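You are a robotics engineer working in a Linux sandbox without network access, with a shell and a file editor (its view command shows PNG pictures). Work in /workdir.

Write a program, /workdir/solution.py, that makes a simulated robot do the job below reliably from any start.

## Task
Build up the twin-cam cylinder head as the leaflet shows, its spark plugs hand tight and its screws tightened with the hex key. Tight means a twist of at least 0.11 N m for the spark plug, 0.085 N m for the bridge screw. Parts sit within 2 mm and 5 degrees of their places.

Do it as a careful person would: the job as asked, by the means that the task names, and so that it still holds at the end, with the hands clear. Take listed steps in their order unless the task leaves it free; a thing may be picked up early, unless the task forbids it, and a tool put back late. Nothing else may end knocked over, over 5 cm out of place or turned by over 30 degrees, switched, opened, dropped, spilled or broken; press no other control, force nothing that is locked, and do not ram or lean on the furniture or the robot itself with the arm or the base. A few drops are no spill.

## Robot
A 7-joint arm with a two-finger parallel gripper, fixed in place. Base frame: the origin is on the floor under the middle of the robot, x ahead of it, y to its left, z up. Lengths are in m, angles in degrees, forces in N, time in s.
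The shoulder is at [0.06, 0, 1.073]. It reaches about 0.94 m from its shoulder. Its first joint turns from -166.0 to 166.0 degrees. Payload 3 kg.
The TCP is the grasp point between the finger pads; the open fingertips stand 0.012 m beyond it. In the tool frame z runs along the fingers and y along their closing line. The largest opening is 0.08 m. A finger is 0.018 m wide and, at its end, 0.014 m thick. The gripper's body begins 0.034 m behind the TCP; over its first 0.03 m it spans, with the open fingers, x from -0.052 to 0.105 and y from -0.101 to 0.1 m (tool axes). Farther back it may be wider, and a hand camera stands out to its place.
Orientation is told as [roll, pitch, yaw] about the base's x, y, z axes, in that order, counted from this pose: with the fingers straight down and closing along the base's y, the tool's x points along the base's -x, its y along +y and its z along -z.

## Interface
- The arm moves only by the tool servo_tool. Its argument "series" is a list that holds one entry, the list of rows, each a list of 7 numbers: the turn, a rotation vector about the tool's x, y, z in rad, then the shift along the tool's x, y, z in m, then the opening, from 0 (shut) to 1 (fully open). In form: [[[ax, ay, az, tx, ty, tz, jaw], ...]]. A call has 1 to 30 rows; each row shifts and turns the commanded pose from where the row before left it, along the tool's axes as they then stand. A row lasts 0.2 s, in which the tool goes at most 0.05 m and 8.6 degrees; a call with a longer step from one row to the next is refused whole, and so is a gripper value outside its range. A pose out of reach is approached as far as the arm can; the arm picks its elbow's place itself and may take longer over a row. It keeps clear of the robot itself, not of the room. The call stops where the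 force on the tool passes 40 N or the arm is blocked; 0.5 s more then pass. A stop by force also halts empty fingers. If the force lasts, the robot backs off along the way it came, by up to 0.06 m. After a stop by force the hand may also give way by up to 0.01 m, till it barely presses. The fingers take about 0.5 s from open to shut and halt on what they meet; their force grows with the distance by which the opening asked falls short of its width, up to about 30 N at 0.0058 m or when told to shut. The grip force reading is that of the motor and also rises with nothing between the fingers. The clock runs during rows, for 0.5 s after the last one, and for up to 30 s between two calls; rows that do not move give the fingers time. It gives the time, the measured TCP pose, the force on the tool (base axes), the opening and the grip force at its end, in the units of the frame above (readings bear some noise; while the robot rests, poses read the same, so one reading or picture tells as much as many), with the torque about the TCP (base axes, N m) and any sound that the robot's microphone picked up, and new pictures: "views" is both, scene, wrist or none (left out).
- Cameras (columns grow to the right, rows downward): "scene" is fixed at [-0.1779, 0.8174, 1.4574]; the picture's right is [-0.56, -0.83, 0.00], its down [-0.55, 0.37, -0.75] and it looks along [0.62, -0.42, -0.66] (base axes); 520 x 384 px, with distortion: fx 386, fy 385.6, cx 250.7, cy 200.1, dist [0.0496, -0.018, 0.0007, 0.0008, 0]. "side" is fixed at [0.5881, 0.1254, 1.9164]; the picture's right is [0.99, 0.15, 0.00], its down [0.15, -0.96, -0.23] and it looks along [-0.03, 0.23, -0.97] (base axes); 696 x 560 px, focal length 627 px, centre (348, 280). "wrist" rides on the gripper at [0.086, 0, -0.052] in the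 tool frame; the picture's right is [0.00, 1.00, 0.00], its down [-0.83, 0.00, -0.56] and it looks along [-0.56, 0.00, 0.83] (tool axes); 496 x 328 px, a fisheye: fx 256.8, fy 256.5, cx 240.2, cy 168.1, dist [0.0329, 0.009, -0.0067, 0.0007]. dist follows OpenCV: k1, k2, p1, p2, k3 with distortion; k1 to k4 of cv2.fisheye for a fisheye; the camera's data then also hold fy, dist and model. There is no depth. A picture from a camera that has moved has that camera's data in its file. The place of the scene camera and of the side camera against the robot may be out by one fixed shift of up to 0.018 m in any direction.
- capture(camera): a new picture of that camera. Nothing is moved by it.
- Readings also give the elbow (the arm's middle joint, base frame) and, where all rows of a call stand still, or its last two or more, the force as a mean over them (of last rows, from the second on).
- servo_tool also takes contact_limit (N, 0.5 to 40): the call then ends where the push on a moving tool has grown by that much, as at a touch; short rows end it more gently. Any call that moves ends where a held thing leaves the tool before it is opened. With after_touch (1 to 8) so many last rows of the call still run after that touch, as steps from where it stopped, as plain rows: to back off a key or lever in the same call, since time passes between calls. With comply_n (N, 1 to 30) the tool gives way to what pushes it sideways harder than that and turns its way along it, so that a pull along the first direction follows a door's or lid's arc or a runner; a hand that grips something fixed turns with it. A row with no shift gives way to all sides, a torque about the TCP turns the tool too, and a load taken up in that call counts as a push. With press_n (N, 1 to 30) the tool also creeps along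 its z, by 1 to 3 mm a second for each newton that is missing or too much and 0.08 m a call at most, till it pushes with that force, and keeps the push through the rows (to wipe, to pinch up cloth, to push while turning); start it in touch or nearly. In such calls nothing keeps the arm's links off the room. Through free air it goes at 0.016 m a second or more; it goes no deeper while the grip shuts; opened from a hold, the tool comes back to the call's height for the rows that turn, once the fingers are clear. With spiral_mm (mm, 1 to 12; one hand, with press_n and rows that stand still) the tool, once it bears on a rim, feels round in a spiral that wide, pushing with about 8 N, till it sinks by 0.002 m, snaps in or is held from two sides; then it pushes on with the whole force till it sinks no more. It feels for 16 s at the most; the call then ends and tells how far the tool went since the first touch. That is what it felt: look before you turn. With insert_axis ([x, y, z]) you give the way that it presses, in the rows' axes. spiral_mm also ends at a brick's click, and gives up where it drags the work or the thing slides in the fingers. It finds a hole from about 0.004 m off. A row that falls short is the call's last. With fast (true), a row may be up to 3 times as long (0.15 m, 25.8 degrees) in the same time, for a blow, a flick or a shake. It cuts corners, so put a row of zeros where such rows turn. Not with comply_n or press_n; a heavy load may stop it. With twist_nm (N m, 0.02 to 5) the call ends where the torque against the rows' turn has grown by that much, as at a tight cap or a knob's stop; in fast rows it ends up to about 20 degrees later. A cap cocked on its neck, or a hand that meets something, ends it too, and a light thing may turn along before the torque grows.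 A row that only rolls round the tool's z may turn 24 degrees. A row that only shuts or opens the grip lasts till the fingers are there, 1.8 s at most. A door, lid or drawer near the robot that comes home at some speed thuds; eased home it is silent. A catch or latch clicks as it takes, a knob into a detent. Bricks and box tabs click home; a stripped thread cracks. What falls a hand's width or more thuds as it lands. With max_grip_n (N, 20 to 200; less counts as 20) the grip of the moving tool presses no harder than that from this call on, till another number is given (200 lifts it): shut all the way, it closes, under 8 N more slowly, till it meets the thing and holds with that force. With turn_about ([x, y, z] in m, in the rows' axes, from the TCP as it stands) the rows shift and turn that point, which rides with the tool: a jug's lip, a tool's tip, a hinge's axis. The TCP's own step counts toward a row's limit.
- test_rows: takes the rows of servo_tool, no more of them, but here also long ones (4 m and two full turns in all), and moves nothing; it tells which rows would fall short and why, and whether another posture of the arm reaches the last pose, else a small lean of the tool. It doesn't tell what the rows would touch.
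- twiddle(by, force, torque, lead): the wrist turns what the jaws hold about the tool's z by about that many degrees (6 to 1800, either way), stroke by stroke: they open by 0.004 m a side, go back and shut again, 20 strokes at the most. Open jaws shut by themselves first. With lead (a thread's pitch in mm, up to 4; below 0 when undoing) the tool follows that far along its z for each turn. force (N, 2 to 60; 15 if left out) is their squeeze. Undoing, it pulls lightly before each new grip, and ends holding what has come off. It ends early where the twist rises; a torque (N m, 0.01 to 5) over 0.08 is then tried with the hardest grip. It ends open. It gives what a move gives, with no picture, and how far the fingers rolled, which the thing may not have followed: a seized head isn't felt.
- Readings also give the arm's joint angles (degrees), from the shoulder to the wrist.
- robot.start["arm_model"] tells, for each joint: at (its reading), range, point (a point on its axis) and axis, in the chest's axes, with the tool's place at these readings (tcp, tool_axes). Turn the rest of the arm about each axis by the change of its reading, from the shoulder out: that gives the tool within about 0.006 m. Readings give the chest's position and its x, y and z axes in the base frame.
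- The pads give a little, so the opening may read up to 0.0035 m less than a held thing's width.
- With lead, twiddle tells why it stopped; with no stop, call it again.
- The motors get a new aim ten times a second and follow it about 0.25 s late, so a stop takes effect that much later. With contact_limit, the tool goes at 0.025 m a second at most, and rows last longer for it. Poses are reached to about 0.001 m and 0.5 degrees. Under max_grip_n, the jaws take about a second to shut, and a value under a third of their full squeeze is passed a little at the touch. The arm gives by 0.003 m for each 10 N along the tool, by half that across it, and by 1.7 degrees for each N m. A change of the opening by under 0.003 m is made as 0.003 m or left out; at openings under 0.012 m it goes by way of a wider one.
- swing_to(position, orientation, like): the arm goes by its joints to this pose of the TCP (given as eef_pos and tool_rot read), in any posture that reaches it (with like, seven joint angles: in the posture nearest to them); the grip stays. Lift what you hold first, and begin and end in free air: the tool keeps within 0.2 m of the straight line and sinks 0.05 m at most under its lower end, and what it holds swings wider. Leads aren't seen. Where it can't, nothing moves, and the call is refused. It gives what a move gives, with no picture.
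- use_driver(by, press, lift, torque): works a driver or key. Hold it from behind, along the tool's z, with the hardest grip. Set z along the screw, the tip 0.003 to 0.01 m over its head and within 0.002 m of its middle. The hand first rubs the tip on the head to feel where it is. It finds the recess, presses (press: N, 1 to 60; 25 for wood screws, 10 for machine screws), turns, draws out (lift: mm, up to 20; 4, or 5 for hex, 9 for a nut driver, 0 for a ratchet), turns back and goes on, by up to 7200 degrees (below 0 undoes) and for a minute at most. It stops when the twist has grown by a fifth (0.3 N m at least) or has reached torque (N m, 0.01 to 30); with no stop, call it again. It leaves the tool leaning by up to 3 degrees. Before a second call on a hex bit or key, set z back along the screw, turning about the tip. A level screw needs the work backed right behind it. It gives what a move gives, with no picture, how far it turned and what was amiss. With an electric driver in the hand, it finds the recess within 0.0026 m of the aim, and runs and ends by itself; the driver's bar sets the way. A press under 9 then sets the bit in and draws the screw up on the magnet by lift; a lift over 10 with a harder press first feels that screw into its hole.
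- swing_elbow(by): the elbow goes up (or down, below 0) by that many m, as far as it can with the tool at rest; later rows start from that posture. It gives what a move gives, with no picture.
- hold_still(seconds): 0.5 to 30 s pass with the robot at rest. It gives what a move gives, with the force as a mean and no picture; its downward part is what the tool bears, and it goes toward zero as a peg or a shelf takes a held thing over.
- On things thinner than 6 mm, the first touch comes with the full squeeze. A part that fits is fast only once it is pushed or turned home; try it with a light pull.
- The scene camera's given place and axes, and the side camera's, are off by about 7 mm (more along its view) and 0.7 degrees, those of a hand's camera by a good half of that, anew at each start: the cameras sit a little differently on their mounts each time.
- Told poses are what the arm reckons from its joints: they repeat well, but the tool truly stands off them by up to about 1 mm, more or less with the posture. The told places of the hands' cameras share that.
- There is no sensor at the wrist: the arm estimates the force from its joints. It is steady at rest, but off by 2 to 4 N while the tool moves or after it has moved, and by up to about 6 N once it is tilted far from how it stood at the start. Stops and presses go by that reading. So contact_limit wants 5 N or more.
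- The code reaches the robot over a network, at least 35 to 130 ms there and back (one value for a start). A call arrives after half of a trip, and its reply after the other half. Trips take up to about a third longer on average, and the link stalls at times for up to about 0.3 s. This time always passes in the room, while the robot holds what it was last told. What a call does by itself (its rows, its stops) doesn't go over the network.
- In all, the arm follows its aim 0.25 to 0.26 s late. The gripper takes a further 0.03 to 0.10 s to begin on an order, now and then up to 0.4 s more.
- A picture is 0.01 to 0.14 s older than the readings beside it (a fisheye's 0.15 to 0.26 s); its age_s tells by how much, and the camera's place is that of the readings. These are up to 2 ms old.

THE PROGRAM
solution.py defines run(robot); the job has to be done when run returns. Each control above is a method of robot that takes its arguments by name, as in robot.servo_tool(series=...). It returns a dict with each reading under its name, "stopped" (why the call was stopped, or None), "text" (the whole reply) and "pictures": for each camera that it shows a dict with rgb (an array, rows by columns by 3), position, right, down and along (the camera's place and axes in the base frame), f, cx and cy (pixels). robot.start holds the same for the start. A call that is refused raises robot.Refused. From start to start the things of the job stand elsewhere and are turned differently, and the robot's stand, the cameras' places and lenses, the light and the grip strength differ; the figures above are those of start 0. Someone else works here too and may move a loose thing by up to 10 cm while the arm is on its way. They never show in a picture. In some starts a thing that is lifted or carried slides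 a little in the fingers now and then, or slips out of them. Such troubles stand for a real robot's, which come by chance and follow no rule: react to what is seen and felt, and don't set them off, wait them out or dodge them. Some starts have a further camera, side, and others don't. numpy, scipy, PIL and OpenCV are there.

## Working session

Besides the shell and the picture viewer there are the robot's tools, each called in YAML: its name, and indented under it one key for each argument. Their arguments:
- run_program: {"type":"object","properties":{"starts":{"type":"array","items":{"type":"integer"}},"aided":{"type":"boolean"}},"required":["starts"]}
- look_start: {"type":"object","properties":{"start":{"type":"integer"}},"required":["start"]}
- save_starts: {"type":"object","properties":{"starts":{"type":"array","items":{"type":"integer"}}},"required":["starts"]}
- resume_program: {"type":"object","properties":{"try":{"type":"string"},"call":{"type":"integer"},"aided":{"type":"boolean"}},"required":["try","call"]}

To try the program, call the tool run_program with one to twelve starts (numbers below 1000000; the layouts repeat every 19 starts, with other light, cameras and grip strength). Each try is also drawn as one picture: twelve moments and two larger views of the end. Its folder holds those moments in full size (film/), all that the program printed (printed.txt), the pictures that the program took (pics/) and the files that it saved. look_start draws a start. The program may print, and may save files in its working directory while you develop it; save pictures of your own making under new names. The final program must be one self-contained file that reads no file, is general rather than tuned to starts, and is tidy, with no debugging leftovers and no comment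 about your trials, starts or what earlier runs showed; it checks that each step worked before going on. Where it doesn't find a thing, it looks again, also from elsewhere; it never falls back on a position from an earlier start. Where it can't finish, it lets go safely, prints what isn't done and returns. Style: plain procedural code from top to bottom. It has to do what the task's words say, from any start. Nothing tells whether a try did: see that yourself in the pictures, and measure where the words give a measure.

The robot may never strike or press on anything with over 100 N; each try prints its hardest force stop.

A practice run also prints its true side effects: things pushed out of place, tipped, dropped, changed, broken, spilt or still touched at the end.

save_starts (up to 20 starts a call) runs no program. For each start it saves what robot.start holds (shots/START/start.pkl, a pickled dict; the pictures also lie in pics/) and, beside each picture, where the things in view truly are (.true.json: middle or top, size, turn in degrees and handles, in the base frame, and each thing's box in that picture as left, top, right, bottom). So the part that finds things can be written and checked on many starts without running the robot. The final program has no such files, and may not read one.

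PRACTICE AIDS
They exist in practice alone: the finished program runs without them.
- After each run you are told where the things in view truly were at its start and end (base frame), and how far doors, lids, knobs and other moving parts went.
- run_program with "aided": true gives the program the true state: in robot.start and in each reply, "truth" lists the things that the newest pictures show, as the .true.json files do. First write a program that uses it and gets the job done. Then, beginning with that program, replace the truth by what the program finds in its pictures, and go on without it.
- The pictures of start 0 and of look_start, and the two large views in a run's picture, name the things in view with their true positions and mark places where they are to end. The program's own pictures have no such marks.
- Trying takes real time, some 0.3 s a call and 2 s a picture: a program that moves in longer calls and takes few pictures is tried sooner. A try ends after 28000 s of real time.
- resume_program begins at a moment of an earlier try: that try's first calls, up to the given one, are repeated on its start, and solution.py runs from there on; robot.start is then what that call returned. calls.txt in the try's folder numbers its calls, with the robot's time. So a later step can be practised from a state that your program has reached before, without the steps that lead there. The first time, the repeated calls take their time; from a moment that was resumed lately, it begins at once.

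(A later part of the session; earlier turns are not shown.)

```bash
cd /workdir && cat src/60_plan* src/65_move*
```

```text
# ---------------------------------------------------------------- room for the hand

MAP = np.array([0.8, 0.5])      # half the size of the height map, in the head's frame; a cell is 1 mm wide
PLAY = 0.0035                   # how far an open finger stands off the thing that it takes or leaves


def map_frame(slope):
    """Base frame to map. With a slope, the map is sheared: it shows the room for a hand that comes in aslant."""
    shear = np.eye(4)
    shear[:2, 2] = np.negative(slope)
    return shear @ shift(*MAP, DECK) @ inverse(room['head'])


def heights(thing, slope):
    """The cells of the height map that a thing covers, and its heights there over the bench."""
    key = thing['pose'].tobytes(), slope
    if key not in thing.setdefault('mapped', {}):
        pose = map_frame(slope) @ thing['pose']
        corners = apply(pose, corners_of(thing['kind']))[:, :2]
        low, high = (np.clip(ends * 1000, 0, 2000 * MAP).astype(int) for ends in (corners.min(0), corners.max(0) + 0.002))
        cells = np.mgrid[low[0]:high[0], low[1]:high[1], 1000:1001].transpose(1, 2, 3, 0)[:, :, 0] / 1000
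        top = 1 - cast(SHAPES[thing['kind']], apply(inverse(pose), cells), -inverse(pose)[:3, 2])[0]
        thing['mapped'][key] = np.s_[low[0]:high[0], low[1]:high[1]], top
    return thing['mapped'][key]


def relief(margin, without=None, slope=(0, 0)):
    """The height map of all things but one, each grown sideways by a margin."""
    level = np.zeros((2000 * MAP).astype(int), np.float32)
    for thing in things:
        if thing is not without and thing is not arm['load']:
            cells, top = heights(thing, slope)
            level[cells] = np.maximum(level[cells], top)
    return cv2.dilate(level, cv2.getStructuringElement(cv2.MORPH_ELLIPSE, (int(2000 * margin) + 1,) * 2)), map_frame(slope)


def headroom(terrain, poses, points):
    """For each pose, the least height of its points over a height map."""
    level, poses = terrain[0], np.float32(terrain[1] @ poses)
    at = poses[:, :3, :3] @ np.float32(points).swapaxes(-1, -2) + poses[:, :3, 3:]
    rows, columns = (np.clip(at[:, i] * 1000 + 0.5, 0, level.shape[i] - 1).astype(np.int32) for i in (0, 1))
    return (at[:, 2] - level[rows, columns]).min(1)


def skin(low, high, step):
    """Points on the faces of a box that is given in mm."""
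    axes = [np.linspace(a, b, int(np.ceil((b - a) / step)) + 1) for a, b in zip(low, high)]
    points = np.stack(np.meshgrid(*axes), -1).reshape(-1, 3)
    return points[((points == low) | (points == high)).any(1)] / 1000


FINGER = np.vstack([skin((-9, 0, -6), (9, 14.5, 12), 3.7), skin((-9, 6, -15), (9, 21, -9), 6), skin((-9, 4, -34), (9, 26, -20), 7)])
BODY = np.array([((-20, -101, -68), (20, 101, -34)), ((-35, -101, -100), (35, 101, -75)), ((-52, -22, -82), (-25, 22, -45)),
                 ((30, -19, -100), (108, 19, -66)), ((56, -19, -60), (103, 19, -58)), ((74, -19, -52), (96, 19, -49)),
                 ((-45, -45, -260), (45, 45, -110))])
PALM = np.vstack([skin(*ends, step) for ends, step in zip(BODY, (10, 14, 10, 13, 10, 10, 23))])
BALL = np.array([(x, y, -np.sqrt(0.058 ** 2 - x * x - y * y)) for x, y, _ in grid(0.056, 0.056, 0.016).reshape(-1, 3) if np.hypot(x, y) < 0.058])


def fingers(opening):
    return np.vstack([(FINGER + opening / 2 * Y) * [1, side, 1] for side in (-1, 1)])


def arm_headroom(terrain, joints):
    """The same for the arm's wrist and forearm, whose shell bulges to one side."""
    _, axes, points = chain(joints)
    balls = [points[:, 5] + back * (points[:, 3] - points[:, 5]) + aside * axes[:, 5] for back, aside in
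             ((0, -0.005), (0, 0.04), (0, 0.075), (0.15, 0.07), (0.3, 0.07), (0.2, 0), (0.4, 0), (0.7, 0), (1, 0))]
    return headroom(terrain, np.tile(np.eye(4), (len(joints), 1, 1)), np.concatenate([b[:, None] + BALL for b in balls], 1))


def strain(joints):
    """Grows from zero as a posture comes near the ends of the joints' ranges."""
    low, high = np.array(arm['model']['range']).T
    low[3] = 18
    return (np.clip(1 - np.minimum(joints - low, high - joints) / 25, 0, 1) ** 2).sum(1)


def surroundings(thing, slope=(0, 0)):
    """Height maps without a thing, grown by several margins in mm."""
    return {margin: relief(margin / 1000, thing, slope) for margin in (1, 4, 8, 13)}


def tool_costs(tools, openings, maps):
    """How awkward each of these tool poses is; infinity where the hand has no room or the arm does not reach."""
    cost = (angle(tools[:, :3, 2], -Z) / 35) ** 2 + 4 * np.abs(tools[:, 2, 1])
    good = (tools[:, 2, 2] < -0.45) & (np.abs(tools[:, 2, 1]) < 0.72)
    for opening in np.unique(openings[good]):
        some = np.flatnonzero(good & (openings == opening))
        good[some] = headroom(maps[1], tools[some], fingers(opening)) > 0.0004
        some = some[good[some]]
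        cost[some] += sum(weight * (headroom(maps[margin], tools[some], fingers(opening)) < 0) for margin, weight in ((4, 1.5), (8, 0.5)))
    good[good] = headroom(maps[4], tools[good], PALM) > 0.002
    if good.any():
        joints, reached = solve_joints(tools[good])
        spare = arm_headroom(maps[8], joints)
        cost[good] += (4 * strain(joints) + np.clip(2 - headroom(maps[13], tools[good], PALM) / 0.004, 0, 2)
                       + np.clip(2 - spare / 0.025, 0, 2))
        good[good] = reached & (spare > 0.01)
    for tool in arm['failed']:
        cost += 6 * ((np.linalg.norm(tools[:, :3, 3] - tool[:3, 3], axis=1) < 0.02) & (np.abs(tools - tool).max((1, 2)) < 0.3))
    return np.where(good, cost, np.inf)


# ---------------------------------------------------------------- ways to hold things
# A grip is the tool's pose in the thing's frame, the thing's width there, a cost, and what it is good for:
# to fit the thing into its place, to carry it, to drag it between the fingers, or to press on it with shut fingers.

FIT, CARRY, DRAG, PRESS = range(4)


def grip(middle, closing, pointing, width, cost, use, within=np.eye(4)):
    """The pads' middle lies at a point given in mm. The hand may take it either way round."""
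    pose = frame(np.array([np.cross(closing, pointing), closing, pointing]).T, np.array(middle) / 1000) @ shift(0, 0, -0.003)
    return [dict(pose=within @ pose @ turn(Z, half), width=width / 1000, cost=cost, use=use,
                 opening=0.0 if use == PRESS else min(width / 1000 + 2 * PLAY, 0.08)) for half in (0, 180)]


def slanted(degrees, toward=X):
    """Down the z axis, leaning toward another axis."""
    return np.sin(np.radians(degrees)) * toward - np.cos(np.radians(degrees)) * Z


def corner(degrees):
    """How far a pad reaches beyond its middle, in mm, when the hand leans by this much."""
    return 9 * (abs(np.sin(np.radians(degrees))) + abs(np.cos(np.radians(degrees))))


SLANTS = 0, -15, 15, -30, 30, -43, 43


def stem_grips(at, width, depths, fits):
    """Grips across a plug or a screw; the pads reach past its axis by one of the depths."""
    return [g for n, depth in enumerate(depths) for slant in (35, 45, 55, 70, 90, 110, 125, 135)
            for g in grip((depth - corner(slant), 0, at), Y, slanted(slant), width,
                          1.5 * n + (abs(slant - 45) / 20 if fits and slant < 60 else 0), FIT if fits and slant < 60 and n < 2 else CARRY)]


def skew_grips(kind, at, length, width, skews, tips):
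    """Grips at an angle to a lying plug or screw, which turns between the pads; the fingertips end at one of these heights."""
    grips = []
    for skew in skews:
        a = np.radians(abs(skew))
        span = min(length * np.sin(a) + width * np.cos(a), (24 * np.sin(a) + width) / np.cos(a))
        within = inverse(STOCK[kind][1][0]) @ shift(at / 1000, 0, 0) @ turn(Z, skew)
        grips += [g for n, tip in enumerate(tips) for slant in SLANTS
                  for g in grip((0, 0, tip + corner(slant)), Y, slanted(slant), round(span), 3 + n + np.sin(2 * a), CARRY, within)]
    return grips


def press_grips(points, within=np.eye(4)):
    """The shut fingertips on top of a thing, at one of these points in mm."""
    return [g for point in points for yaw in range(0, 180, 15) for slant in SLANTS
            for g in grip((0, 0, corner(slant)), Y, slanted(slant), 0, 3, PRESS,
                          within @ shift(np.array(point) / 1000) @ turn(Z, yaw) @ shift(offset(slant) / 1000, 0, 0))]


def offset(slant):
    """Where the pads' middle lies, in mm, from the lowest edge of fingertips that lean by this much."""
    return 9 * np.sign(slant) * (np.cos(np.radians(slant)) - abs(np.sin(np.radians(slant))))


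def tappet_grips(width):
    return ([g for slant in (0, 10, 20, 30, 40) for g in grip((0, 0, 11.7 + corner(slant)), Y, slanted(slant), width, 0, FIT)]
            + [g for x, z, slant in ((0, 14, 15), (0, 14, 30), (0, 14, 45), (-7, 18, 47), (0, 9, 155), (0, 9, 180))
               for g in grip((x, 0, z), Y, slanted(slant), width, 1 - x / 3, CARRY)]
            + [g for slant in range(45, 136, 15) for g in grip((-3, 0, 12 + (90 - slant) / 15), Y, slanted(slant), width, 2, CARRY)]
            + [g for slant in (0, 15) for roll in (-12, 12)
               for g in grip((0, 0, 0), Y, slanted(slant), width + 3, 3, CARRY, shift(0, 0, 0.02) @ turn(X, roll))]
            + [g for slant in (0, 15, 30, 45) for g in grip((offset(slant), 0, 24 + corner(slant)), Y, slanted(slant), 0, 3, PRESS)])


def cam_grips(balance):
    """Grips on a camshaft. The farther from its point of balance it is held, the sooner it tips in the fingers."""
    stations = [(-42, z, 0, 17.6, z / 2 + 1, FIT) for z in (-2, 0, 1.5)] + [(-6, -3.5, 0, 17.6, 0, FIT)]
    stations += [(1 if slant > 20 else -4, 0, slant, 17.6, 1 + abs(slant) / 15, FIT) for slant in (0, -15, 15, -30, 30)]
    stations += [(42, 0, 0, 17.6, 5, DRAG), (-88, 0, 0, 22, 5, DRAG), (-86, 0, -20, 22, 5, DRAG)]
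    stations += [(90, 0, slant, 22, 5, DRAG) for slant in (20, 0, -20, -40)]
    across = [g for x, z, slant, width, cost, use in stations for roll in (*range(0, 360, 6), -9, -15)
              for g in grip((x, 0, z), Y, slanted(slant), width, cost + 7 * (abs(x - balance) > 30 and use == FIT), use, turn(X, roll))]
    return across + [g for roll in range(-180, 180, 10)
                     for g in grip((0, 0, 18.3), X, -Z, 61.4, 4, CARRY if abs(roll) < 45 else DRAG, turn(X, roll))]


GRIPS = {
    'plug': stem_grips(50, 12, (8.5, 6, 4), True) + stem_grips(27, 21, (8,), False) + stem_grips(59, 12, (6,), False)
            + skew_grips('plug', 7, 76, 19, (-45, -30, -15, 15, 30, 45), (1.5, 6)) + skew_grips('plug', 0, 76, 3, (90,), (1.5, 6))
            + press_grips([(-11, 0, 20), (12, 0, 16), (25, 0, 16)], inverse(STOCK['plug'][1][0])),
    'screw': stem_grips(27.7, 10, (3.9, 2.5), True) + stem_grips(12, 6, (2.7,), False)
             + skew_grips('screw', 0, 31, 10, (-75, -60, -45, -30, -15, 15, 30, 45, 60, 75, 90), (0.8, 2.5))
             + press_grips([(12, 0, 10)], inverse(STOCK['screw'][1][0])),
    'large tappet': tappet_grips(30),
    'small tappet': tappet_grips(26),
    'inlet cam': cam_grips(-44),
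    'exhaust cam': cam_grips(-22),
    'bridge': [g for at in (0, -14, 14, -26, 26, -45, 45, -62, 62) for slant in SLANTS
               for g in grip((0, at, 3.5 + corner(slant)), X, slanted(slant, Y), 18, abs(at) / 12 + abs(slant) / 30, FIT if abs(at) < 30 else DRAG)]
              + press_grips([(0, at, 18) for at in (0, -45, 45)]),
    'key': [g for slant in SLANTS + (-53, 53) for g in grip((0, 0, -3), Y, slanted(slant), 16.5, 0, CARRY if slant else FIT)]
           + [g for slant in SLANTS + (-53, 53) for g in grip((0, 0, 0), X, slanted(slant, Y), 73.5, 1, CARRY)]
           + [g for slant in (-55, -45, 45, 55) for g in grip((0, -5.7 * np.sign(slant), 0), X, slanted(slant, Y), 73.5, 3, CARRY)],
}


def sound_grips(kind, grips):
    """Those grips in which the thing keeps clear of the hand's body, and the camera sees the tip of a key."""
    points, sound = surface_of(kind), []
    for grip in grips:
        near = 1000 * apply(inverse(grip['pose']), points)
        near = near[near[:, 2] < -30, None]
        if not ((near > BODY[:, 0] - 2) & (near < BODY[:, 1] + 2)).all(2).any():
            eye = apply(grip['pose'], (0.086, 0, -0.052))
            if kind != 'key' or np.isinf(cast(SHAPES[kind][:1], eye, unit([0.8 * TIP - eye]))[0]):
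                sound.append(grip)
    return sound


GRIPS = {kind: sound_grips(kind, grips) for kind, grips in GRIPS.items()}


def likenesses(kind, pose):
    """All poses in which a thing looks and fits just as in this one."""
    return np.array([pose @ turn(Z, a) for a in range(0, 360, 10 if kind in ROUND else 360 if kind in CAMS else 180)])


def grip_costs(kind, pose, uses, maps, wanted=True):
    """For each grip on a thing in this pose, its cost and the tool's pose. Only wanted grips with these uses count."""
    poses, openings, costs, use = (np.array([g[key] for g in GRIPS[kind]]) for key in ('pose', 'opening', 'cost', 'use'))
    tools = likenesses(kind, pose)[:, None] @ poses
    tried = np.zeros(tools.shape[:2], bool) | (np.isin(use, uses) & wanted)
    table = np.full(tried.shape, np.inf)
    table[tried] = tool_costs(tools[tried], np.broadcast_to(openings, tried.shape)[tried], maps)
    return table.min(0) + costs, tools[table.argmin(0), np.arange(len(costs))]


# ---------------------------------------------------------------- getting about

def hand_points():
    """Points on the hand and on what it holds, in the tool's frame."""
    load = [apply(arm['held'], surface_of(arm['load']['kind']))] if arm['load'] else []
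    return np.vstack([fingers(arm['opening']), PALM] + load)


def route(goal, height):
    """Poses that lead to a goal along the arm's own easy way, at this height over the bench or more, and clear of all that is known."""
    joints = np.linspace(solve_joints([arm['pose']], [arm['joints']])[0][0], solve_joints([goal])[0][0], 150)
    fine = chain(joints)[0]
    fine[0], fine[-1] = arm['pose'], goal
    level = np.maximum(fine[:, 2, 3], room['bench'] + height)
    if things:
        ground, to_map = relief(0.02)
        terrain = np.maximum(ground, 0.015), to_map
        clear = np.minimum(headroom(terrain, fine, hand_points()), arm_headroom(terrain, joints) - 0.025)
        level = maximum_filter1d(np.maximum(level, fine[:, 2, 3] + 0.02 - clear), 15)
    fine[:, 2, 3] = np.minimum(np.maximum.accumulate(level), np.maximum.accumulate(level[::-1])[::-1])
    poses = [fine[0]]
    for pose in fine:
        off, askew = apart(poses[-1], pose)
        if off > 0.03 or askew > 6.3:
            poses.append(pose)
    return poses + [fine[-1]]


def travel(goal, height=0.0):
    """Go over everything on the bench, and down to a pose. Where the arm's posture is in the way, it swings round high up."""
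    try:
        move(*route(goal, height), goal)
    except Trouble:
        check_grip()
        high = [shift(0, 0, max(0, room['bench'] + 0.34 - pose[2, 3])) @ pose for pose in (arm['pose'], goal)]
        send(rows_along(high[:1]))
        angles = Rotation.from_matrix((high[1] @ DOWN)[:3, :3]).as_euler('xyz', degrees=True)
        call('swing_to', position=high[1][:3, 3].tolist(), orientation=angles.tolist(), like=solve_joints(high[1:])[0][0].tolist())
        move(high[1], goal)
    check_grip()


def make_room(goal):
    """Raise the elbow if the arm, the way it stands, would come too near something at a goal just below."""
    for needed in (0.02, 0.004):
        if arm_headroom(relief(0.008), solve_joints([goal], [arm['joints']])[0])[0] > needed:
            return
        call('swing_elbow', by=0.2)
    raise Trouble('there is no room for the arm')


def pictures_of(place, distance, n):
    """Pictures of a place from n sides that differ as much as can be, past what the hand holds."""
    views = np.array([viewpoint(place, distance + extra, spin, lean) @ shift(0, 0.07 if arm['load'] else 0, 0)
                      for extra in (0, 0.07) for spin in (-90, 0, 90, 180) for lean in (-20, 0, 20, 35, 50)])
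    sights, maps = (views @ room['mount'])[:, :3, 2], surroundings(None)
    costs = tool_costs(views, np.full(len(views), 0.08), maps) + np.repeat([0, 3], len(views) // 2)
    costs += angle(sights, -Z) / 20 + np.array([abs(spin_of(view) - spin_of(arm['pose'])) for view in views]) / 200
    costs[headroom(maps[13], views, hand_points()) < 0.015] = np.inf
    cams, spread = [], np.full(len(views), 45.0)
    for _ in range(n):
        best = np.argmin(costs - spread / 6)
        if np.isinf(costs[best]):
            raise Trouble('there is no room to look')
        travel(views[best], 0.1)
        cams.append(look())
        spread = np.minimum(spread, angle(sights, sights[best]))
    return cams


def take_stock(rows):
    search(survey(rows), dict(pose=room['head'] @ shift(0, -0.02, -DECK), half=(0.66, 0.32)))


def is_gone(cams, thing):
    """Whether pictures that ought to show a thing's outline do not."""
    outline, pose, seen, shown = outline_among(thing, thing['pose']), thing['pose'], 0, 0
    for cam in cams:
        marks = outline(apply(inverse(pose), cam['pose'][:3, 3]))
        if len(marks):
            seen += edge_strength(cam, marks, pose[None]).sum()
            shown += sample(cam['clear'], project(cam, apply(pose, marks[None, :, :3]))).sum()
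    return shown > 30 and seen < 0.2 * shown


def look_round(place):
    """Look afresh at the bench round a place: forget what has gone from there, and search for all that is missing."""
    place = np.array([*place[:2], room['bench']])
    cams = pictures_of(place, 0.24, 3)
    for thing in things[:]:
        if (not thing['fitted'] and thing is not arm['load'] and thing['kind'] != 'leaflet'
                and np.linalg.norm((thing['pose'][:3, 3] - place)[:2]) < 0.18 and is_gone(cams, thing)):
            forget(thing)
    search(cams, dict(pose=shift(place), half=(0.24, 0.24)))


def find_again(thing):
    """A thing is not where it was thought to be: look for it near there."""
    forget(thing)
    look_round(middle_of(thing['kind'], thing['pose']))


def loose(kind):
    """The things of a kind that are not fitted. If none is known, the whole bench is searched."""
    for rows in (FIRST_ROWS, SECOND_ROWS, None):
        found = [thing for thing in of_kind(kind) if not thing['fitted']]
        if found:
            return found
        if rows is None:
            raise Lost('no %s is to be found' % kind)
        take_stock(rows)
```

```bash
cd /workdir && cat src/70_handle*
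```

```text
# ---------------------------------------------------------------- taking and putting

# Things that hold the key or a camshaft: where that then stands in their frames, and how deep it has gone in.
HOSTS = {'stand': ([(0, 0, 0.112)], 0.030), 'block': ([(-0.095, 0, 0.111), (-0.035, 0, 0.111)], 0.011),
         'rack': ([(0, -0.04, 0.036), (0, 0.04, 0.036)], 0.011)}


def hosts(kind):
    return of_kind('rack') if kind in CAMS else of_kind('block') + of_kind('stand') if kind == 'key' else []


def has_slipped():
    return arm['load'] is not None and arm['opening'] < arm['width'] - 0.003


def check_grip():
    if has_slipped():
        raise Trouble('the %s has slipped out of the fingers' % arm['load']['kind'])


def way_out(tool, way=Z):
    """The way along which open fingers come and go; a rolled hand keeps square to their closing line."""
    roll = tool[2, 1]
    return way if abs(roll) < 0.08 else (Z - roll * tool[:3, 1]) / (1 - roll ** 2)


def approach(thing, tool, opening, way=Z):
    """Look at a thing from above, and bring the fingers down to it. Gives False if it is not just where it was thought to be."""
    kind, before, way = thing['kind'], thing['pose'], way_out(tool, way)
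    arm['aim'] = tool
    clear = headroom(relief(0.004), tool[None], np.vstack([fingers(0.08), PALM]))[0]
    above = shift(max(0.045, 0.008 - clear) * way)
    travel(above @ tool)
    cam = look()
    if refit([cam], thing, reaches=(10, 6, 4, 2)) < 0.45:
        arm['failed'].append(tool)
        thing['pose'] = before
        find_again(thing)
        return False
    off, askew = apart(before, thing['pose'])
    if off > 0.002 or askew > 4:
        return False
    tool = thing['pose'] @ inverse(before) @ tool
    make_room(tool)
    set_jaws(opening)
    move(shift(-0.006 * way) @ above @ tool)
    if lower(tool) > 0.003:
        rise(0.04, way)
        look_round(tool[:3, 3])
        raise Trouble('the fingers met something on the way to the %s' % kind)
    return True


def grasp(thing, number):
    """Shut the fingers on a thing. They centre it and set it square, but do not shift it along the pads."""
    grip = GRIPS[thing['kind']][number]
    nominal = inverse(grip['pose'])
    seen = min(inverse(arm['pose']) @ likenesses(thing['kind'], thing['pose']), key=lambda pose: np.abs(pose - nominal).sum())
    error = seen @ grip['pose']
    set_jaws(0)
    if arm['opening'] < 0.003 or not (grip['use'] > FIT or abs(arm['opening'] + 0.0008 - grip['width']) < 0.002):
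        set_jaws(grip['opening'])
        rise(0.04, way_out(arm['pose']))
        find_again(thing)
        raise Trouble('the fingers did not get hold of the %s' % thing['kind'])
    held = shift(error[0, 3], 0, error[2, 3]) @ turn(Y, np.degrees(error[0, 2])) @ nominal
    arm.update(load=thing, grip=grip, number=number, held=held, width=arm['opening'])


def seeming_shift(cam, kind, a, b):
    """How far apart, in m across the line of sight, two poses of a thing are."""
    sights = [apply(pose, corners_of(kind)) - cam['pose'][:3, 3] for pose in (a, b)]
    return (np.radians(angle(*sights)) * np.linalg.norm(sights[0], axis=1)).mean()


def gauge(cam):
    """See how the load sits in the fingers, in which it may have slid or turned. Tells how far it has moved there."""
    cam, thing = mount_camera(dict(cam)), arm['load']
    pose = cam['tool'] @ arm['held']
    outline = outline_among(thing, pose)
    marks = outline(apply(inverse(pose), cam['pose'][:3, 3]))
    slides = np.mgrid[-3:10.1:0.8, -9:9.1:1.5, -10:10.1:1].reshape(3, -1).T
    poses = np.array([shift(0, 0, -down / 1000) @ cam['tool'] @ shift(along / 1000, 0, 0) @ turn(Y, tilt) @ arm['held']
                      for down, along, tilt in slides])
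    strength = edge_strength(cam, marks, poses)
    crosswise, far = abs(marks[:, 3:6] @ arm['held'][1, :3]) > 0.7, apply(arm['held'], marks[:, :3])[:, 2] > 0.06
    scores = sum(strength[:, group].mean(1) for group in (crosswise & far, crosswise & ~far, ~crosswise) if group.any())
    best = poses[np.argmax(scores / (scores.max() + 1e-6) - np.abs(slides) @ [0.006, 0.01, 0.008])]
    seen, share = fit_pose([cam], outline, best, (0.001, 0.0003, 0.001, 0.5, 1, 0.5), (4, 2.5, 2), cam['tool'])
    moved = seeming_shift(cam, thing['kind'], pose, seen)
    if share > 0.4 and (moved > 0.003 or thing['kind'] == 'key'):
        arm['held'] = inverse(cam['tool']) @ seen
        return moved
    return 0.0


def gauge_key(tool):
    """See how the key sits in the fingers, near a pose of the tool, at a place where the bare bench lies behind its tip."""
    poses = np.array([shift(offset) @ tool for offset in sorted(grid(0.24, 0.24, 0.02).reshape(-1, 3), key=np.linalg.norm)])
    tip, terrain = apply(arm['held'], TIP), relief(0.02)
    sight = tip - room['mount'][:3, 3]
    behind = tip + np.linspace(0, (room['bench'] - apply(tool, tip)[2]) / (tool[2, :3] @ sight), 30)[:, None] * sight
    good = (headroom(terrain, poses, behind) > -0.001) & (headroom(terrain, poses, hand_points()) > 0.005)
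    good &= inward(poses[:, :3, 3] + tool[:3, :3] @ behind[-1]) > 0
    good[good] = solve_joints(poses[good])[1]
    travel(poses[good.argmax()])
    gauge(look())


def let_go():
    """Open the fingers a little, and draw them off."""
    thing = arm['load']
    thing['pose'] = upright(thing['kind'], arm['pose'] @ arm['held'])
    arm['load'] = None
    set_jaws(max(arm['grip']['opening'], arm['opening'] + 2 * PLAY))
    rise(0.04, way_out(arm['pose']))


def aimed(tool):
    """A tool pose that was planned for the grip as it should be, set right for the grip as it is."""
    return tool @ inverse(arm['grip']['pose']) @ inverse(arm['held'])


def set_down(tool):
    """Put the load down on the bench, and see how it has come to lie."""
    thing, arm['aim'] = arm['load'], tool
    travel(shift(0, 0, 0.03) @ tool)
    make_room(tool)
    lower(shift(0, 0, 0.0005) @ tool)
    let_go()
    find_again(thing)


def insert(tool, depth, host=None):
    """Lower the load into a hole or a bearing, which guides it over the last stretch of this depth, and let go of it there."""
    kind, arm['aim'] = arm['load']['kind'], tool
    hover = shift(0, 0, depth + (0.045 if kind in CAMS else 0.028))
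    if kind == 'key':
        gauge_key(hover @ tool)
    travel(hover @ aimed(tool))
    cam = look()
    if host:
        before = host['pose']
        if refit([cam], host) < 0.4:
            find_again(host)
            raise Trouble('the %s is not where it was' % host['kind'])
        tool = host['pose'] @ inverse(before) @ tool
    if kind in RODS + ('bridge',) and gauge(cam):
        raise Trouble('the %s has slid in the fingers' % kind)
    goal = aimed(tool)
    make_room(goal)
    settle(shift(0, 0, depth + 0.006) @ goal)
    if lower(goal) > 0.002:
        push_down(10, **{} if kind in CAMS else dict(spiral_mm=4))
    check_grip()
    if arm['pose'][2, 3] > goal[2, 3] + depth - 0.003:
        rise(depth + 0.02)
        raise Trouble('the %s does not go into its place' % kind)
    let_go()


def stow(tool):
    """Put the key into its stand or the block, or a camshaft into the rack, whichever the tool's pose is meant for."""
    thing = arm['load']
    kind, place = thing['kind'], (tool @ inverse(arm['grip']['pose']))[:2, 3]
    host = min(hosts(kind), key=lambda host: np.linalg.norm(host['pose'][:2, 3] - place) / size_of(host['kind']))
    insert(tool, HOSTS[host['kind']][1], host)
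    if locate(pictures_of(middle_of(kind, thing['pose']), 0.22, 3), thing) < 0.45:
        find_again(thing)
        raise Trouble('the %s has not stayed in the %s' % (kind, host['kind']))


# ---------------------------------------------------------------- choosing grips and stopovers

SPOTS = grid(0.65, 0.35, 0.005) - DECK * Z      # places on the bench, in the head's frame


def inward(points):
    """How far points lie inside the part of the bench over which things were found spread."""
    return -(points[..., :2] @ room['spread'][:, :2].T + room['spread'][:, 2]).max(-1)


def worth(thing):
    """How well each spot suits a thing that is to be taken from there: clear of others, and in easy reach. Also its gap to them."""
    places, (level, to_map) = apply(room['head'], SPOTS), relief(0, thing)
    cells = tuple((apply(to_map, places)[..., :2] * 1000).astype(int).transpose(2, 0, 1))
    low, high = (cv2.distanceTransform(np.uint8(level <= height), cv2.DIST_L2, 3)[cells] / 1000 for height in (0.001, 0.06))
    half = size_of(thing['kind']) / 2
    return (np.minimum(low / (half + 0.05), 1) + np.minimum(high / (half + 0.15), 1) + np.minimum(inward(places) / (half + 0.04), 1)
            - ((radius(places) - 0.6) / 0.3) ** 2), low


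def stopovers(thing):
    """Poses in which a thing can be left on the way, to be taken anew. A camshaft would roll on the bench."""
    kind, poses = thing['kind'], []
    if hosts(kind):
        turns = ([turn(Z, yaw) @ turn(X, roll) for yaw in (0, 180) for roll in range(0, 360, 18)] if kind in CAMS
                 else [turn(Z, yaw) for yaw in range(0, 180, 15)])
        poses = np.array([host['pose'] @ shift(spot) @ way for host in hosts(kind) for spot in HOSTS[host['kind']][0] for way in turns])
        return poses[headroom(relief(0, thing), poses, surface_of(kind)) > (-0.004 if kind in CAMS else -0.04)]
    rests = STOCK[kind][1][kind in CAMS:]
    spots = SPOTS.reshape(-1, 3)[np.argsort(-worth(thing)[0].ravel())[:600:2]]
    terrain, points = relief(0.012, thing), apply(rests[0], surface_of(kind)) * [1, 1, 0]
    for yaw in range(0, 360, 90 if kind in CAMS + TAPPETS else 30):
        places = np.array([room['head'] @ shift(spot) @ turn(Z, yaw) for spot in spots])
        inside = np.array([inward(apply(place, points)).min() > 0 for place in places])
        poses += [place @ rest for place in places[inside & (headroom(terrain, places, points) > -0.001)][:1] for rest in rests]
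    return poses


def by_stopovers(thing, to_go):
    """For each grip, the cost of reaching the goal by way of stopovers, and the tool's pose at the first of them."""
    kind, maps, tables = thing['kind'], surroundings(thing), []
    for pose in stopovers(thing):
        costs, tools = grip_costs(kind, pose, (FIT, CARRY), maps)
        tables.append((costs, costs, tools))
        for tilt in (-22, 22) if kind in TAPPETS else ():       # let go of aslant, a tappet settles by itself
            aslant = shift(0, 0, 0.0047) @ pose @ shift(0, 0, 0.012) @ turn(Y, tilt) @ shift(0, 0, -0.012)
            tables.append((costs + 4, *grip_costs(kind, aslant, (CARRY,), maps)))
    if not tables:
        raise Trouble('there is no room to put the %s down' % kind)
    takes, puts, tools = (np.array(part) for part in zip(*tables))
    onward = to_go
    for _ in range(5):
        total = puts + 5 + (takes + onward).min(1, keepdims=True)
        onward = np.minimum(to_go, total.min(0))
    return total.min(0), tools[total.argmin(0), np.arange(len(to_go))]


def stop_over(tool):
    if hosts(arm['load']['kind']):
        stow(tool)
    else:
        set_down(tool)


def put_aside(to_go=None):
    """Leave the load at a stopover, which suits what is to follow if that is known."""
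    thing = arm['load']
    costs, tools = by_stopovers(thing, np.zeros(len(GRIPS[thing['kind']])) if to_go is None else to_go)
    if np.isinf(costs[arm['number']]):
        raise Trouble('there is no room to put the %s down' % thing['kind'])
    stop_over(tools[arm['number']])


def outward(thing):
    """The slope on which the hand leans away from the nearest side of the head."""
    x, y, _ = apply(inverse(room['head']), middle_of(thing['kind'], thing['pose']))
    return (0.8 * np.sign(x), 0) if abs(x) - 0.02 > abs(y) else (0, 0.8 * np.sign(y))


def best_pick(candidates, to_go):
    """The cheapest way to take one of these things, given what each grip costs from there on."""
    best = dict(cost=np.inf)
    for aslant in (False, True):
        for thing in candidates:
            slope = outward(thing) if aslant else (0, 0)
            costs, tools = grip_costs(thing['kind'], thing['pose'], (FIT, CARRY), surroundings(thing, slope), np.isfinite(to_go))
            n = np.argmin(costs + to_go)
            if costs[n] + to_go[n] < best['cost']:
                best = dict(cost=costs[n] + to_go[n], thing=thing, number=n, tool=tools[n], way=room['head'][:3, :3] @ (*slope, 1))
        if np.isfinite(best['cost']):
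            break
    return best


def pick_up(plan):
    thing = plan['thing']
    if not approach(thing, plan['tool'], GRIPS[thing['kind']][plan['number']]['opening'], plan['way']):
        return False
    grasp(thing, plan['number'])
    rise(0.045 if thing['kind'] == 'key' else 0.025, plan['way'])
    check_grip()
    return True


def on_head(thing):
    return middle_of(thing['kind'], thing['pose'])[2] > room['head'][2, 3] - 0.01 and thing['kind'] != 'key'


def fetch(kind, goal, uses=(FIT,), wanted=True):
    """Get a loose thing into a grip that suits a goal, by way of better places if need be. Gives the tool's pose at the goal."""
    for _ in range(20):
        if arm['load'] and arm['load']['kind'] != kind:
            put_aside()
        strays = [thing for thing in loose(kind) if on_head(thing)][:1]
        to_go, ends = grip_costs(kind, goal, uses, surroundings(strays[0] if strays else None), wanted)
        if arm['load']:
            if np.isfinite(to_go[arm['number']]):
                return ends[arm['number']]
            put_aside(to_go)
            continue
        candidates = strays or loose(kind)
        plan = best_pick([thing for thing in candidates if kind in CAMS or not strays and (kind not in RODS or lies_flat(thing))], to_go)
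        if plan['cost'] > to_go.min() + 7:
            via, stops = by_stopovers(candidates[0], to_go)
            detour = best_pick(candidates, via)
            if detour['cost'] < plan['cost']:
                if pick_up(detour):
                    stop_over(stops[detour['number']])
                continue
        if np.isinf(plan['cost']):
            dislodge(candidates)
        elif pick_up(plan):
            return ends[plan['number']]
    raise Trouble('no %s could be taken' % kind)
```

```bash
cd /workdir && cat src/75_drag* src/80_job*
```

```text
# ---------------------------------------------------------------- things that cannot be lifted where they lie

def prospects(thing):
    """As a function of places: the worth of the best spot that a thing can be slid to from there, less the way's trouble."""
    value, gap = worth(thing)
    value[value < value.max() - 0.7] = -8
    far = np.clip(radius(apply(room['head'], SPOTS)) - 0.87, 0, 1)
    toll = 0.005 * (3 + 3 * (gap < 0.03) + 8 * (gap < 0.013) + 22 * (gap < 0.006) + 30 * (gap == 0) + 600 * far)
    for n in range(160):
        value = np.maximum(value, cv2.dilate(value, cv2.getStructuringElement((cv2.MORPH_CROSS, cv2.MORPH_RECT)[n % 2], (3, 3))) - toll)
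    return lambda places: sample(np.float32(value + 9), (apply(inverse(room['head']), places) - SPOTS[0, 0])[..., :2] / 0.005)


def plan_drag(thing):
    """The best way to drag a thing toward a better place with the fingers."""
    kind, maps, best = thing['kind'], surroundings(thing), dict(gain=-np.inf)
    costs, tools = grip_costs(kind, thing['pose'], (FIT, CARRY, DRAG, PRESS), maps)
    numbers = [n for n in np.argsort(costs)[:150] if np.isfinite(costs[n])]
    openings = np.array([GRIPS[kind][n]['opening'] for n in numbers])
    ways = np.array([turn(Z, heading(thing['pose'][:3, {'bridge': 1, 'plug': 2, 'screw': 2}.get(kind, 0)]) + yaw)[:3, 0]
                     for yaw in ((-20, 0, 20, 160, 180, 200) if kind in RODS else range(0, 360, 30))])
    lengths = np.arange(0, 0.16, 0.015)
    gains = prospects(thing)(middle_of(kind, thing['pose']) + ways[:, None] * lengths[:, None]) - lengths
    least = min(headroom(maps[1], thing['pose'][None], surface_of(kind))[0], 0) - 0.001
    for way, gain in zip(ways, gains - gains[0, 0]):
        along = costs[numbers] - np.array([GRIPS[kind][n]['cost'] for n in numbers])
        for length, gained in zip(lengths[1:], gain[1:]):
            step = shift(way * length)
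            if gain.max() < best['gain'] or not numbers or headroom(maps[1], (step @ thing['pose'])[None], surface_of(kind))[0] < least:
                break
            some = np.isfinite(along)
            along[some] = np.maximum(along[some], tool_costs(step @ tools[numbers][some], openings[some], maps))
            i = np.argmin(along + costs[numbers])
            net = gained - 0.01 * (along[i] + costs[numbers[i]])
            if gained > 0.02 and net > best['gain']:
                best = dict(gain=net, thing=thing, grip=GRIPS[kind][numbers[i]], tool=tools[numbers[i]], step=step)
    return best


def drag(plan):
    thing, grip = plan['thing'], plan['grip']
    if not approach(thing, plan['tool'], grip['opening']):
        return
    start = arm['pose']
    if grip['use'] == PRESS:
        push_down(8, still(3) + rows_along([plan['step'] @ start], 0.006))
    else:
        set_jaws(0)
        send(rows_along([shift(0, 0, 0.002) @ plan['step'] @ start], 0.005), contact_limit=20)
        set_jaws(grip['opening'])
    thing['pose'] = shift(*(arm['pose'] - start)[:2, 3], 0) @ thing['pose']
    rise(0.04, way_out(start))
    find_again(thing)


def shaft_is_clear(tips, turns, among):
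    """Whether the key's shaft is clear of these things, for rows of places of its tip and a turn of the key for each row."""
    ring = np.array([(*point, 0.1) for point in [(0, 0), *circle(0.0036, 6)]])
    origins = tips[:, :, None] + (ring @ turns.transpose(0, 2, 1))[:, None]
    clear = np.ones(tips.shape[:2], bool)
    for thing in among:
        if np.linalg.norm(thing['pose'][:3, 3] - tips[0, 0]) < 0.14 + size_of(thing['kind']) / 2:
            ways = -turns[:, None, None, :, 2] @ thing['pose'][:3, :3]
            clear &= cast(SHAPES[thing['kind']], apply(inverse(thing['pose']), origins), ways)[0].min(2) > 0.1
    return clear


def pushed_ends(thing, tips):
    """Where the two ends of a thing are, step by step, as the key's tip goes along each of these level paths."""
    outline = apply(thing['pose'], corners_of(thing['kind']))[:, :2]
    middle, size, yaw = cv2.minAreaRect(np.float32(outline))
    along = turn(Z, yaw + 90 * (size[1] > size[0]))[:2, 0] * (max(size) / 2 - 0.35 * min(size))
    ends, trail, step = np.tile([middle - along, middle + along], (len(tips), 1, 1)), [], tips[:, 1] - tips[:, 0]
    for tip in tips.transpose(1, 0, 2):
        axis = ends[:, 1] - ends[:, 0]
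        at = np.clip(((tip - ends[:, 0]) * axis).sum(1) / (axis ** 2).sum(1), 0, 1)[:, None]
        away = ends[:, 0] + at * axis - tip
        depth = np.maximum(0, 0.35 * min(size) + 0.0026 - np.linalg.norm(away, axis=1, keepdims=True))
        rub = step - unit(away) * (step * unit(away)).sum(1, keepdims=True)
        push = unit(away) * depth + unit(rub) * np.minimum(np.linalg.norm(rub, axis=1, keepdims=True), 0.4 * depth)
        ends = ends + push[:, None] * (np.stack([1 - at, at], 1) / ((1 - at) ** 2 + at ** 2)[:, None])
        ends = ends.mean(1, keepdims=True) + unit(ends[:, 1:] - ends[:, :1]) * np.linalg.norm(along) * [[-1], [1]]
        trail.append(ends)
    return np.stack(trail, 1)


def plan_stroke(thing, held):
    """The best way to push a thing a little toward a better place with the tip of the key, which is held in this way."""
    kind, maps, best = thing['kind'], surroundings(of_kind('key')[0]), dict(gain=0.003)
    middle, others = middle_of(kind, thing['pose']), [other for other in things if other is not thing and other['kind'] != 'key']
    ways, reach = circle(1, 24), size_of(kind) / 2
    offsets, lengths = np.linspace(-reach, reach, 17), np.arange(-reach - 0.01, 0.03, 0.002)
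    paths = (middle[:2] + ways[:, None, None] * lengths[:, None] + (ways[:, ::-1] * [-1, 1])[:, None, None] * offsets[:, None, None]).reshape(-1, len(lengths), 2)
    ends = np.pad(pushed_ends(thing, paths), [(0, 0)] * 3 + [(0, 1)])
    value = prospects(thing)
    values = (0.5 * value(ends.mean(2)) + 0.5 * value(ends).mean(2)).reshape(len(ways), len(offsets), -1)
    gains = minimum_filter1d(values - values[..., :1], 3, axis=1).reshape(len(paths), -1)
    paths = np.pad(paths, [(0, 0), (0, 0), (0, 1)], constant_values=apply(thing['pose'], corners_of(kind))[:, 2].min() + 0.0015)
    turns = np.array([(turn(Z, azimuth(middle) + yaw) @ turn(Y, lean))[:3, :3]
                      for lean in (0, 10, 20, 30, 42) for yaw in range(0, 360, 45 if lean else 360)])
    spins = np.array([turn(Z, spin) @ shift(-TIP) @ inverse(held) for spin in range(0, 360, 30)])
    for i in np.argsort(-gains.max(1)):
        if gains[i].max() < 1.2 * best['gain']:
            break
        tips = paths[i] + 0.0026 * np.hypot(turns[:, 0, 2], turns[:, 1, 2])[:, None, None] * Z
        free, off_it, strokes = shaft_is_clear(tips, turns, others), shaft_is_clear(tips, turns, [thing]), []
        for n in range(len(turns)):
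            first = off_it[n].argmin() - 2
            room_for = np.append(free[n, first:], False).argmin()
            if first >= 0 and room_for > 3 and gains[i, first:first + room_for].max() > 1.2 * best['gain']:
                last = first + gains[i, first:first + room_for].argmax()
                strokes += [(last, [frame(turns[n], tips[n, j]) @ spin for j in (first, last)]) for spin in spins]
        if strokes:
            tools = np.array([stroke[1] for stroke in strokes]).reshape(-1, 4, 4)
            costs = tool_costs(tools, np.full(len(tools), 0.0165), maps)
            costs[headroom(maps[4], tools, apply(held, SHAPES['key'][0]['corners'])) < 0.003] = np.inf
            nets = gains[i, [stroke[0] for stroke in strokes]] / (1 + costs.reshape(-1, 2).max(1) / 20)
            if nets.max() > best['gain']:
                last, tools = strokes[nets.argmax()]
                best = dict(gain=nets.max(), thing=thing, tools=tools, step=shift((ends[i, last] - ends[i, 0]).mean(0)))
    return best


def best_stroke(kind, held):
    return max((plan_stroke(thing, held) for thing in loose(kind)), key=lambda plan: plan['gain'])


def rake(kind):
    """Push a thing out with the key's tip, stroke by stroke, till the fingers can take it."""
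    for grip in GRIPS['key'][:8:2]:
        if 'thing' in best_stroke(kind, inverse(grip['pose'])):
            break
    else:
        for thing in loose(kind):
            find_again(thing)
        raise Trouble('the %s lies where neither the hand nor the key gets at it' % kind)
    gauge_key(fetch('key', room['head'] @ shift(0, 0, 0.26), (FIT, CARRY), [other is grip for other in GRIPS['key']]))
    for _ in range(15):
        plan = best_stroke(kind, arm['held'])
        if 'thing' not in plan:
            break
        (start, end), thing, back = plan['tools'], plan['thing'], shift(0.03 * (plan['tools'][0] @ arm['held'])[:3, 2])
        arm['aim'] = start
        travel(back @ start)
        make_room(start)
        if lower(start) < 0.003:
            send(rows_along([end], 0.002), contact_limit=8)
            thing['pose'] = plan['step'] @ thing['pose']
        arm['failed'].append(start)
        move(back @ arm['pose'])
        find_again(thing)
        if best_pick(loose(kind), np.zeros(len(GRIPS[kind])))['cost'] < 14:
            break
    put_aside()


def dislodge(candidates):
    plan = max(map(plan_drag, candidates), key=lambda plan: plan['gain'])
    if np.isfinite(plan['gain']):
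        drag(plan)
    elif candidates[0]['kind'] == 'key':
        raise Lost('the key lies where the hand cannot get at it')
    else:
        rake(candidates[0]['kind'])


# ---------------------------------------------------------------- the job

# In the leaflet's order: the kind, its seat in the head's frame, the height over the seat at which it is let go of,
# and how deep it has gone in by then.
PARTS = ([('plug', (x, 0, -0.012), 0.006, 0.006) for x in (-PLUG_X, PLUG_X)]
         + [('large tappet', (x, CAM_Y, -0.0146), 0.004, 0.0106) for x in BORE_X]
         + [('small tappet', (x, -CAM_Y, -0.0146), 0.004, 0.0106) for x in BORE_X]
         + [('inlet cam', (0, CAM_Y, WALL), 0, 0.011), ('exhaust cam', (0, -CAM_Y, WALL), 0, 0.011)]
         + [('bridge', (x, 0, WALL), 0, 0.0085) for x in (-WALL_X, WALL_X)]
         + [('screw', (x, y, 0.0207), 0.009, 0.0108) for x in (-WALL_X, WALL_X) for y in (-SCREW_Y, SCREW_Y)])
DRIVEN = 0.0446         # the height over the deck of the key's tip in a screw that is home


def recover():
    """After a mishap: look for what has been dropped, or put down what is held so that it is taken anew."""
    arm['failed'].append(arm['aim'])
    thing = arm['load']
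    if has_slipped():
        thing['pose'], arm['load'] = arm['pose'] @ arm['held'], None
        set_jaws(arm['grip']['opening'])
        find_again(thing)
    elif thing and thing['kind'] != 'key':
        put_aside()


def persist(step, *arguments):
    for attempt in range(6):
        try:
            if attempt:
                recover()
            return step(*arguments)
        except Trouble as trouble:
            print('Trying again:', trouble)
    raise Lost('a step failed again and again')


def is_seated(thing, seat, views):
    """Whether a thing's pose, as these pictures gave it, is that of its seat."""
    kind = thing['kind']
    return (all(seeming_shift(view, kind, upright(kind, seat), thing['pose']) < 0.002 for view in views)
            and angle(seat[:3, 2], thing['pose'][:3, 2]) < (4 if kind in CAMS else 5.5))


def sits(thing, seat):
    """Whether a picture shows a thing in its seat."""
    thing['pose'], cam = upright(thing['kind'], seat), look()
    return refit([cam], thing, 0.001, 1) > 0.4 and is_seated(thing, seat, [cam])


def second_look(thing, seat):
    """The same from several sides. If the thing is not in its seat, this finds where it is."""
    cams, tries = pictures_of(middle_of(thing['kind'], seat), 0.2, 3), []
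    for height in (0, 0.005, 0.01):
        thing['pose'] = upright(thing['kind'], shift(0, 0, height) @ seat)
        refit(cams, thing, 0.003, 5, (9, 6, 4))
        if thing['kind'] in CAMS:
            fit_roll(cams, thing, range(-60, 61, 15))
        tries.append((refit(cams, thing, 0.001, 2), thing['pose']))
    share, thing['pose'] = max(tries, key=lambda item: item[0])
    if share < 0.4:
        find_again(thing)
    return share >= 0.4 and is_seated(thing, seat, cams)


def press_home(thing, seat):
    """Press a thing down with the shut fingertips; tells whether it then stands at its seat's height."""
    thing['pose'] = seat
    costs, tools = grip_costs(thing['kind'], seat, (PRESS,), surroundings(thing))
    tool = arm['aim'] = tools[costs.argmin()]
    travel(shift(0, 0, 0.04) @ tool)
    set_jaws(0)
    move(shift(0, 0, 0.02) @ tool)
    high = lower(shift(0, 0, -0.003) @ tool, 8) - 0.003
    if high > 0.0015:
        push_down(22)
        high = arm['pose'][2, 3] - tool[2, 3]
    rise(0.04)
    return abs(high) < 0.0015


def tighten_plug(plug, seat):
    """Screw a plug in with the fingers; tells whether it has come tight at its seat's height."""
    top = posture(apply(seat, 0.064 * Z), 45)
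    travel(shift(0, 0, 0.04) @ top)
    set_jaws(0.04)
    lower(top)
    for _ in range(6):
        stopped = call('twiddle', by=1800, force=15, torque=0.2, lead=1.25)['stopped']
        if stopped:
            break
    set_jaws(0.04)
    rise(0.05)
    return bool(stopped) and (sits(plug, seat) or second_look(plug, seat))


def place(kind, pose, depth):
    tool = fetch(kind, pose)
    thing = arm['load']
    insert(tool, depth)
    return thing


def roll_back(thing, seat):
    """Turn a camshaft that lies in its bearings till its lobes stand as they should."""
    to_go, ends = grip_costs(thing['kind'], seat, (FIT,), surroundings(thing))
    plan = best_pick([thing], to_go)
    if np.isfinite(plan['cost']) and approach(thing, plan['tool'], GRIPS[thing['kind']][plan['number']]['opening']):
        grasp(thing, plan['number'])
        send(rows_along([shift(0, 0, 0.001) @ aimed(ends[plan['number']])]) + still())
        let_go()


def confirm(thing, seat):
    """Whether a part that has just been put in sits as it should."""
    if thing['kind'] not in CAMS:
        return (sits if thing['kind'] in RODS else press_home)(thing, seat) or second_look(thing, seat)
    for _ in range(3):
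        if second_look(thing, seat):
            return True
        if not any(thing is other for other in things) or apart(thing['pose'], seat)[0] > 0.002:
            break
        roll_back(thing, seat)
    return False


def install(kind, seat, drop, depth):
    """Fit a part of this kind, anew if it does not come to sit as it should."""
    for _ in range(4):
        thing = persist(place, kind, shift(0, 0, drop) @ seat, depth)
        if persist(confirm, thing, shift(0, 0, drop if kind == 'plug' else 0) @ seat):
            break
    else:
        raise Lost('the %s does not come to sit in its place' % kind)
    if kind == 'plug':
        thing['tight'] = any(persist(tighten_plug, thing, seat) for _ in range(2))
    forget(thing)
    things.append(dict(thing, pose=seat, fitted=True))


def hold_key(screw):
    """Get the key into the hand so that it sits straight there."""
    for _ in range(3):
        fetch('key', screw['pose'] @ shift(0, 0, 0.14))
        gauge_key(posture(apply(screw['pose'], 0.165 * Z), 45))
        off, askew = apart(arm['held'], inverse(arm['grip']['pose']))
        if off < 0.008 and askew < 4.5:
            return
        put_aside()
    raise Trouble('the key does not sit straight in the fingers')


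def tighten_screw(screw):
    """Drive a screw home with the key; tells whether it has come tight at the right depth."""
    hold_key(screw)
    top, tip = apply(screw['pose'], 0.0306 * Z), apply(arm['held'], TIP)
    tool = arm['aim'] = shift(0, 0, 0.005) @ posture(top, 45) @ shift(-tip)
    travel(shift(0, 0, 0.01) @ tool)
    settle(tool)
    for _ in range(8):
        stopped = call('use_driver', by=3600, press=10, lift=5, torque=0.25)['stopped']
        if stopped or has_slipped():
            break
        if angle(arm['pose'][:3, 2], -Z) > 1.5:
            pivot = apply(arm['pose'], tip)
            send(rows_along([shift(pivot) @ swing(arm['pose'][:3, 2], -Z) @ shift(-pivot) @ arm['pose']]))
    end = arm['pose']
    eased = end @ turn(Z, -1.5)
    send(rows_along([eased @ shift(0, 0, -0.001), eased @ shift(0, 0, -0.018)], 0.002))
    check_grip()
    return 'twist' in (stopped or '') and apply(end, tip)[2] < room['head'][2, 3] + DRIVEN + 0.003


def return_key():
    stand = loose('stand')[0]['pose']
    stow(fetch('key', shift(apply(stand, HOSTS['stand'][0][0])) @ turn(Z, room['key yaw']), (FIT, CARRY)))


def prepare():
    persist(find_head)
    persist(take_stock, FIRST_ROWS)
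    if missing():
        persist(take_stock, SECOND_ROWS)
    room['key yaw'] = heading(loose('key')[0]['pose'][:3, 0])
    room['spread'] = ConvexHull([thing['pose'][:2, 3] for thing in things]).equations


def fitted(kind):
    return [thing for thing in of_kind(kind) if thing['fitted']]


def build():
    for kind, spot, drop, depth in PARTS:
        seat = room['head'] @ shift(spot)
        if not any(apart(thing['pose'], seat)[0] < 0.005 for thing in fitted(kind)):
            install(kind, seat, drop, depth)
    for screw in fitted('screw'):
        screw['tight'] = screw.get('tight') or any(persist(tighten_screw, screw) for _ in range(3))
    persist(return_key)
    room['key back'] = True


def wind_up():
    """Put down whatever is still in the hand, and take the hand clear."""
    if arm['load'] and not has_slipped():
        put_aside()
    if 'head' in room:
        travel(posture(apply(room['head'], (0, -0.1, 0.25)), 0))


def report():
    for kind in dict.fromkeys(part[0] for part in PARTS):
        short = STOCK[kind][0] - len(fitted(kind))
        slack = sum(not thing.get('tight') for thing in fitted(kind)) if kind in RODS else 0
        if short or slack:
            print('Not done: %s, %d not fitted and %d not known to be tight' % (kind, short, slack))
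    if not room.get('key back'):
        print('Not done: the key is not known to be back in its stand')


def run(robot):
    start_up(robot)
    try:
        prepare()
        build()
    except (Lost, Trouble) as reason:
        print('Stopped:', reason)
    try:
        persist(wind_up)
    except Lost:
        if arm['load']:
            lower(shift(0, 0, room['bench'] - arm['pose'][2, 3]) @ arm['pose'])
            let_go()
    report()
```

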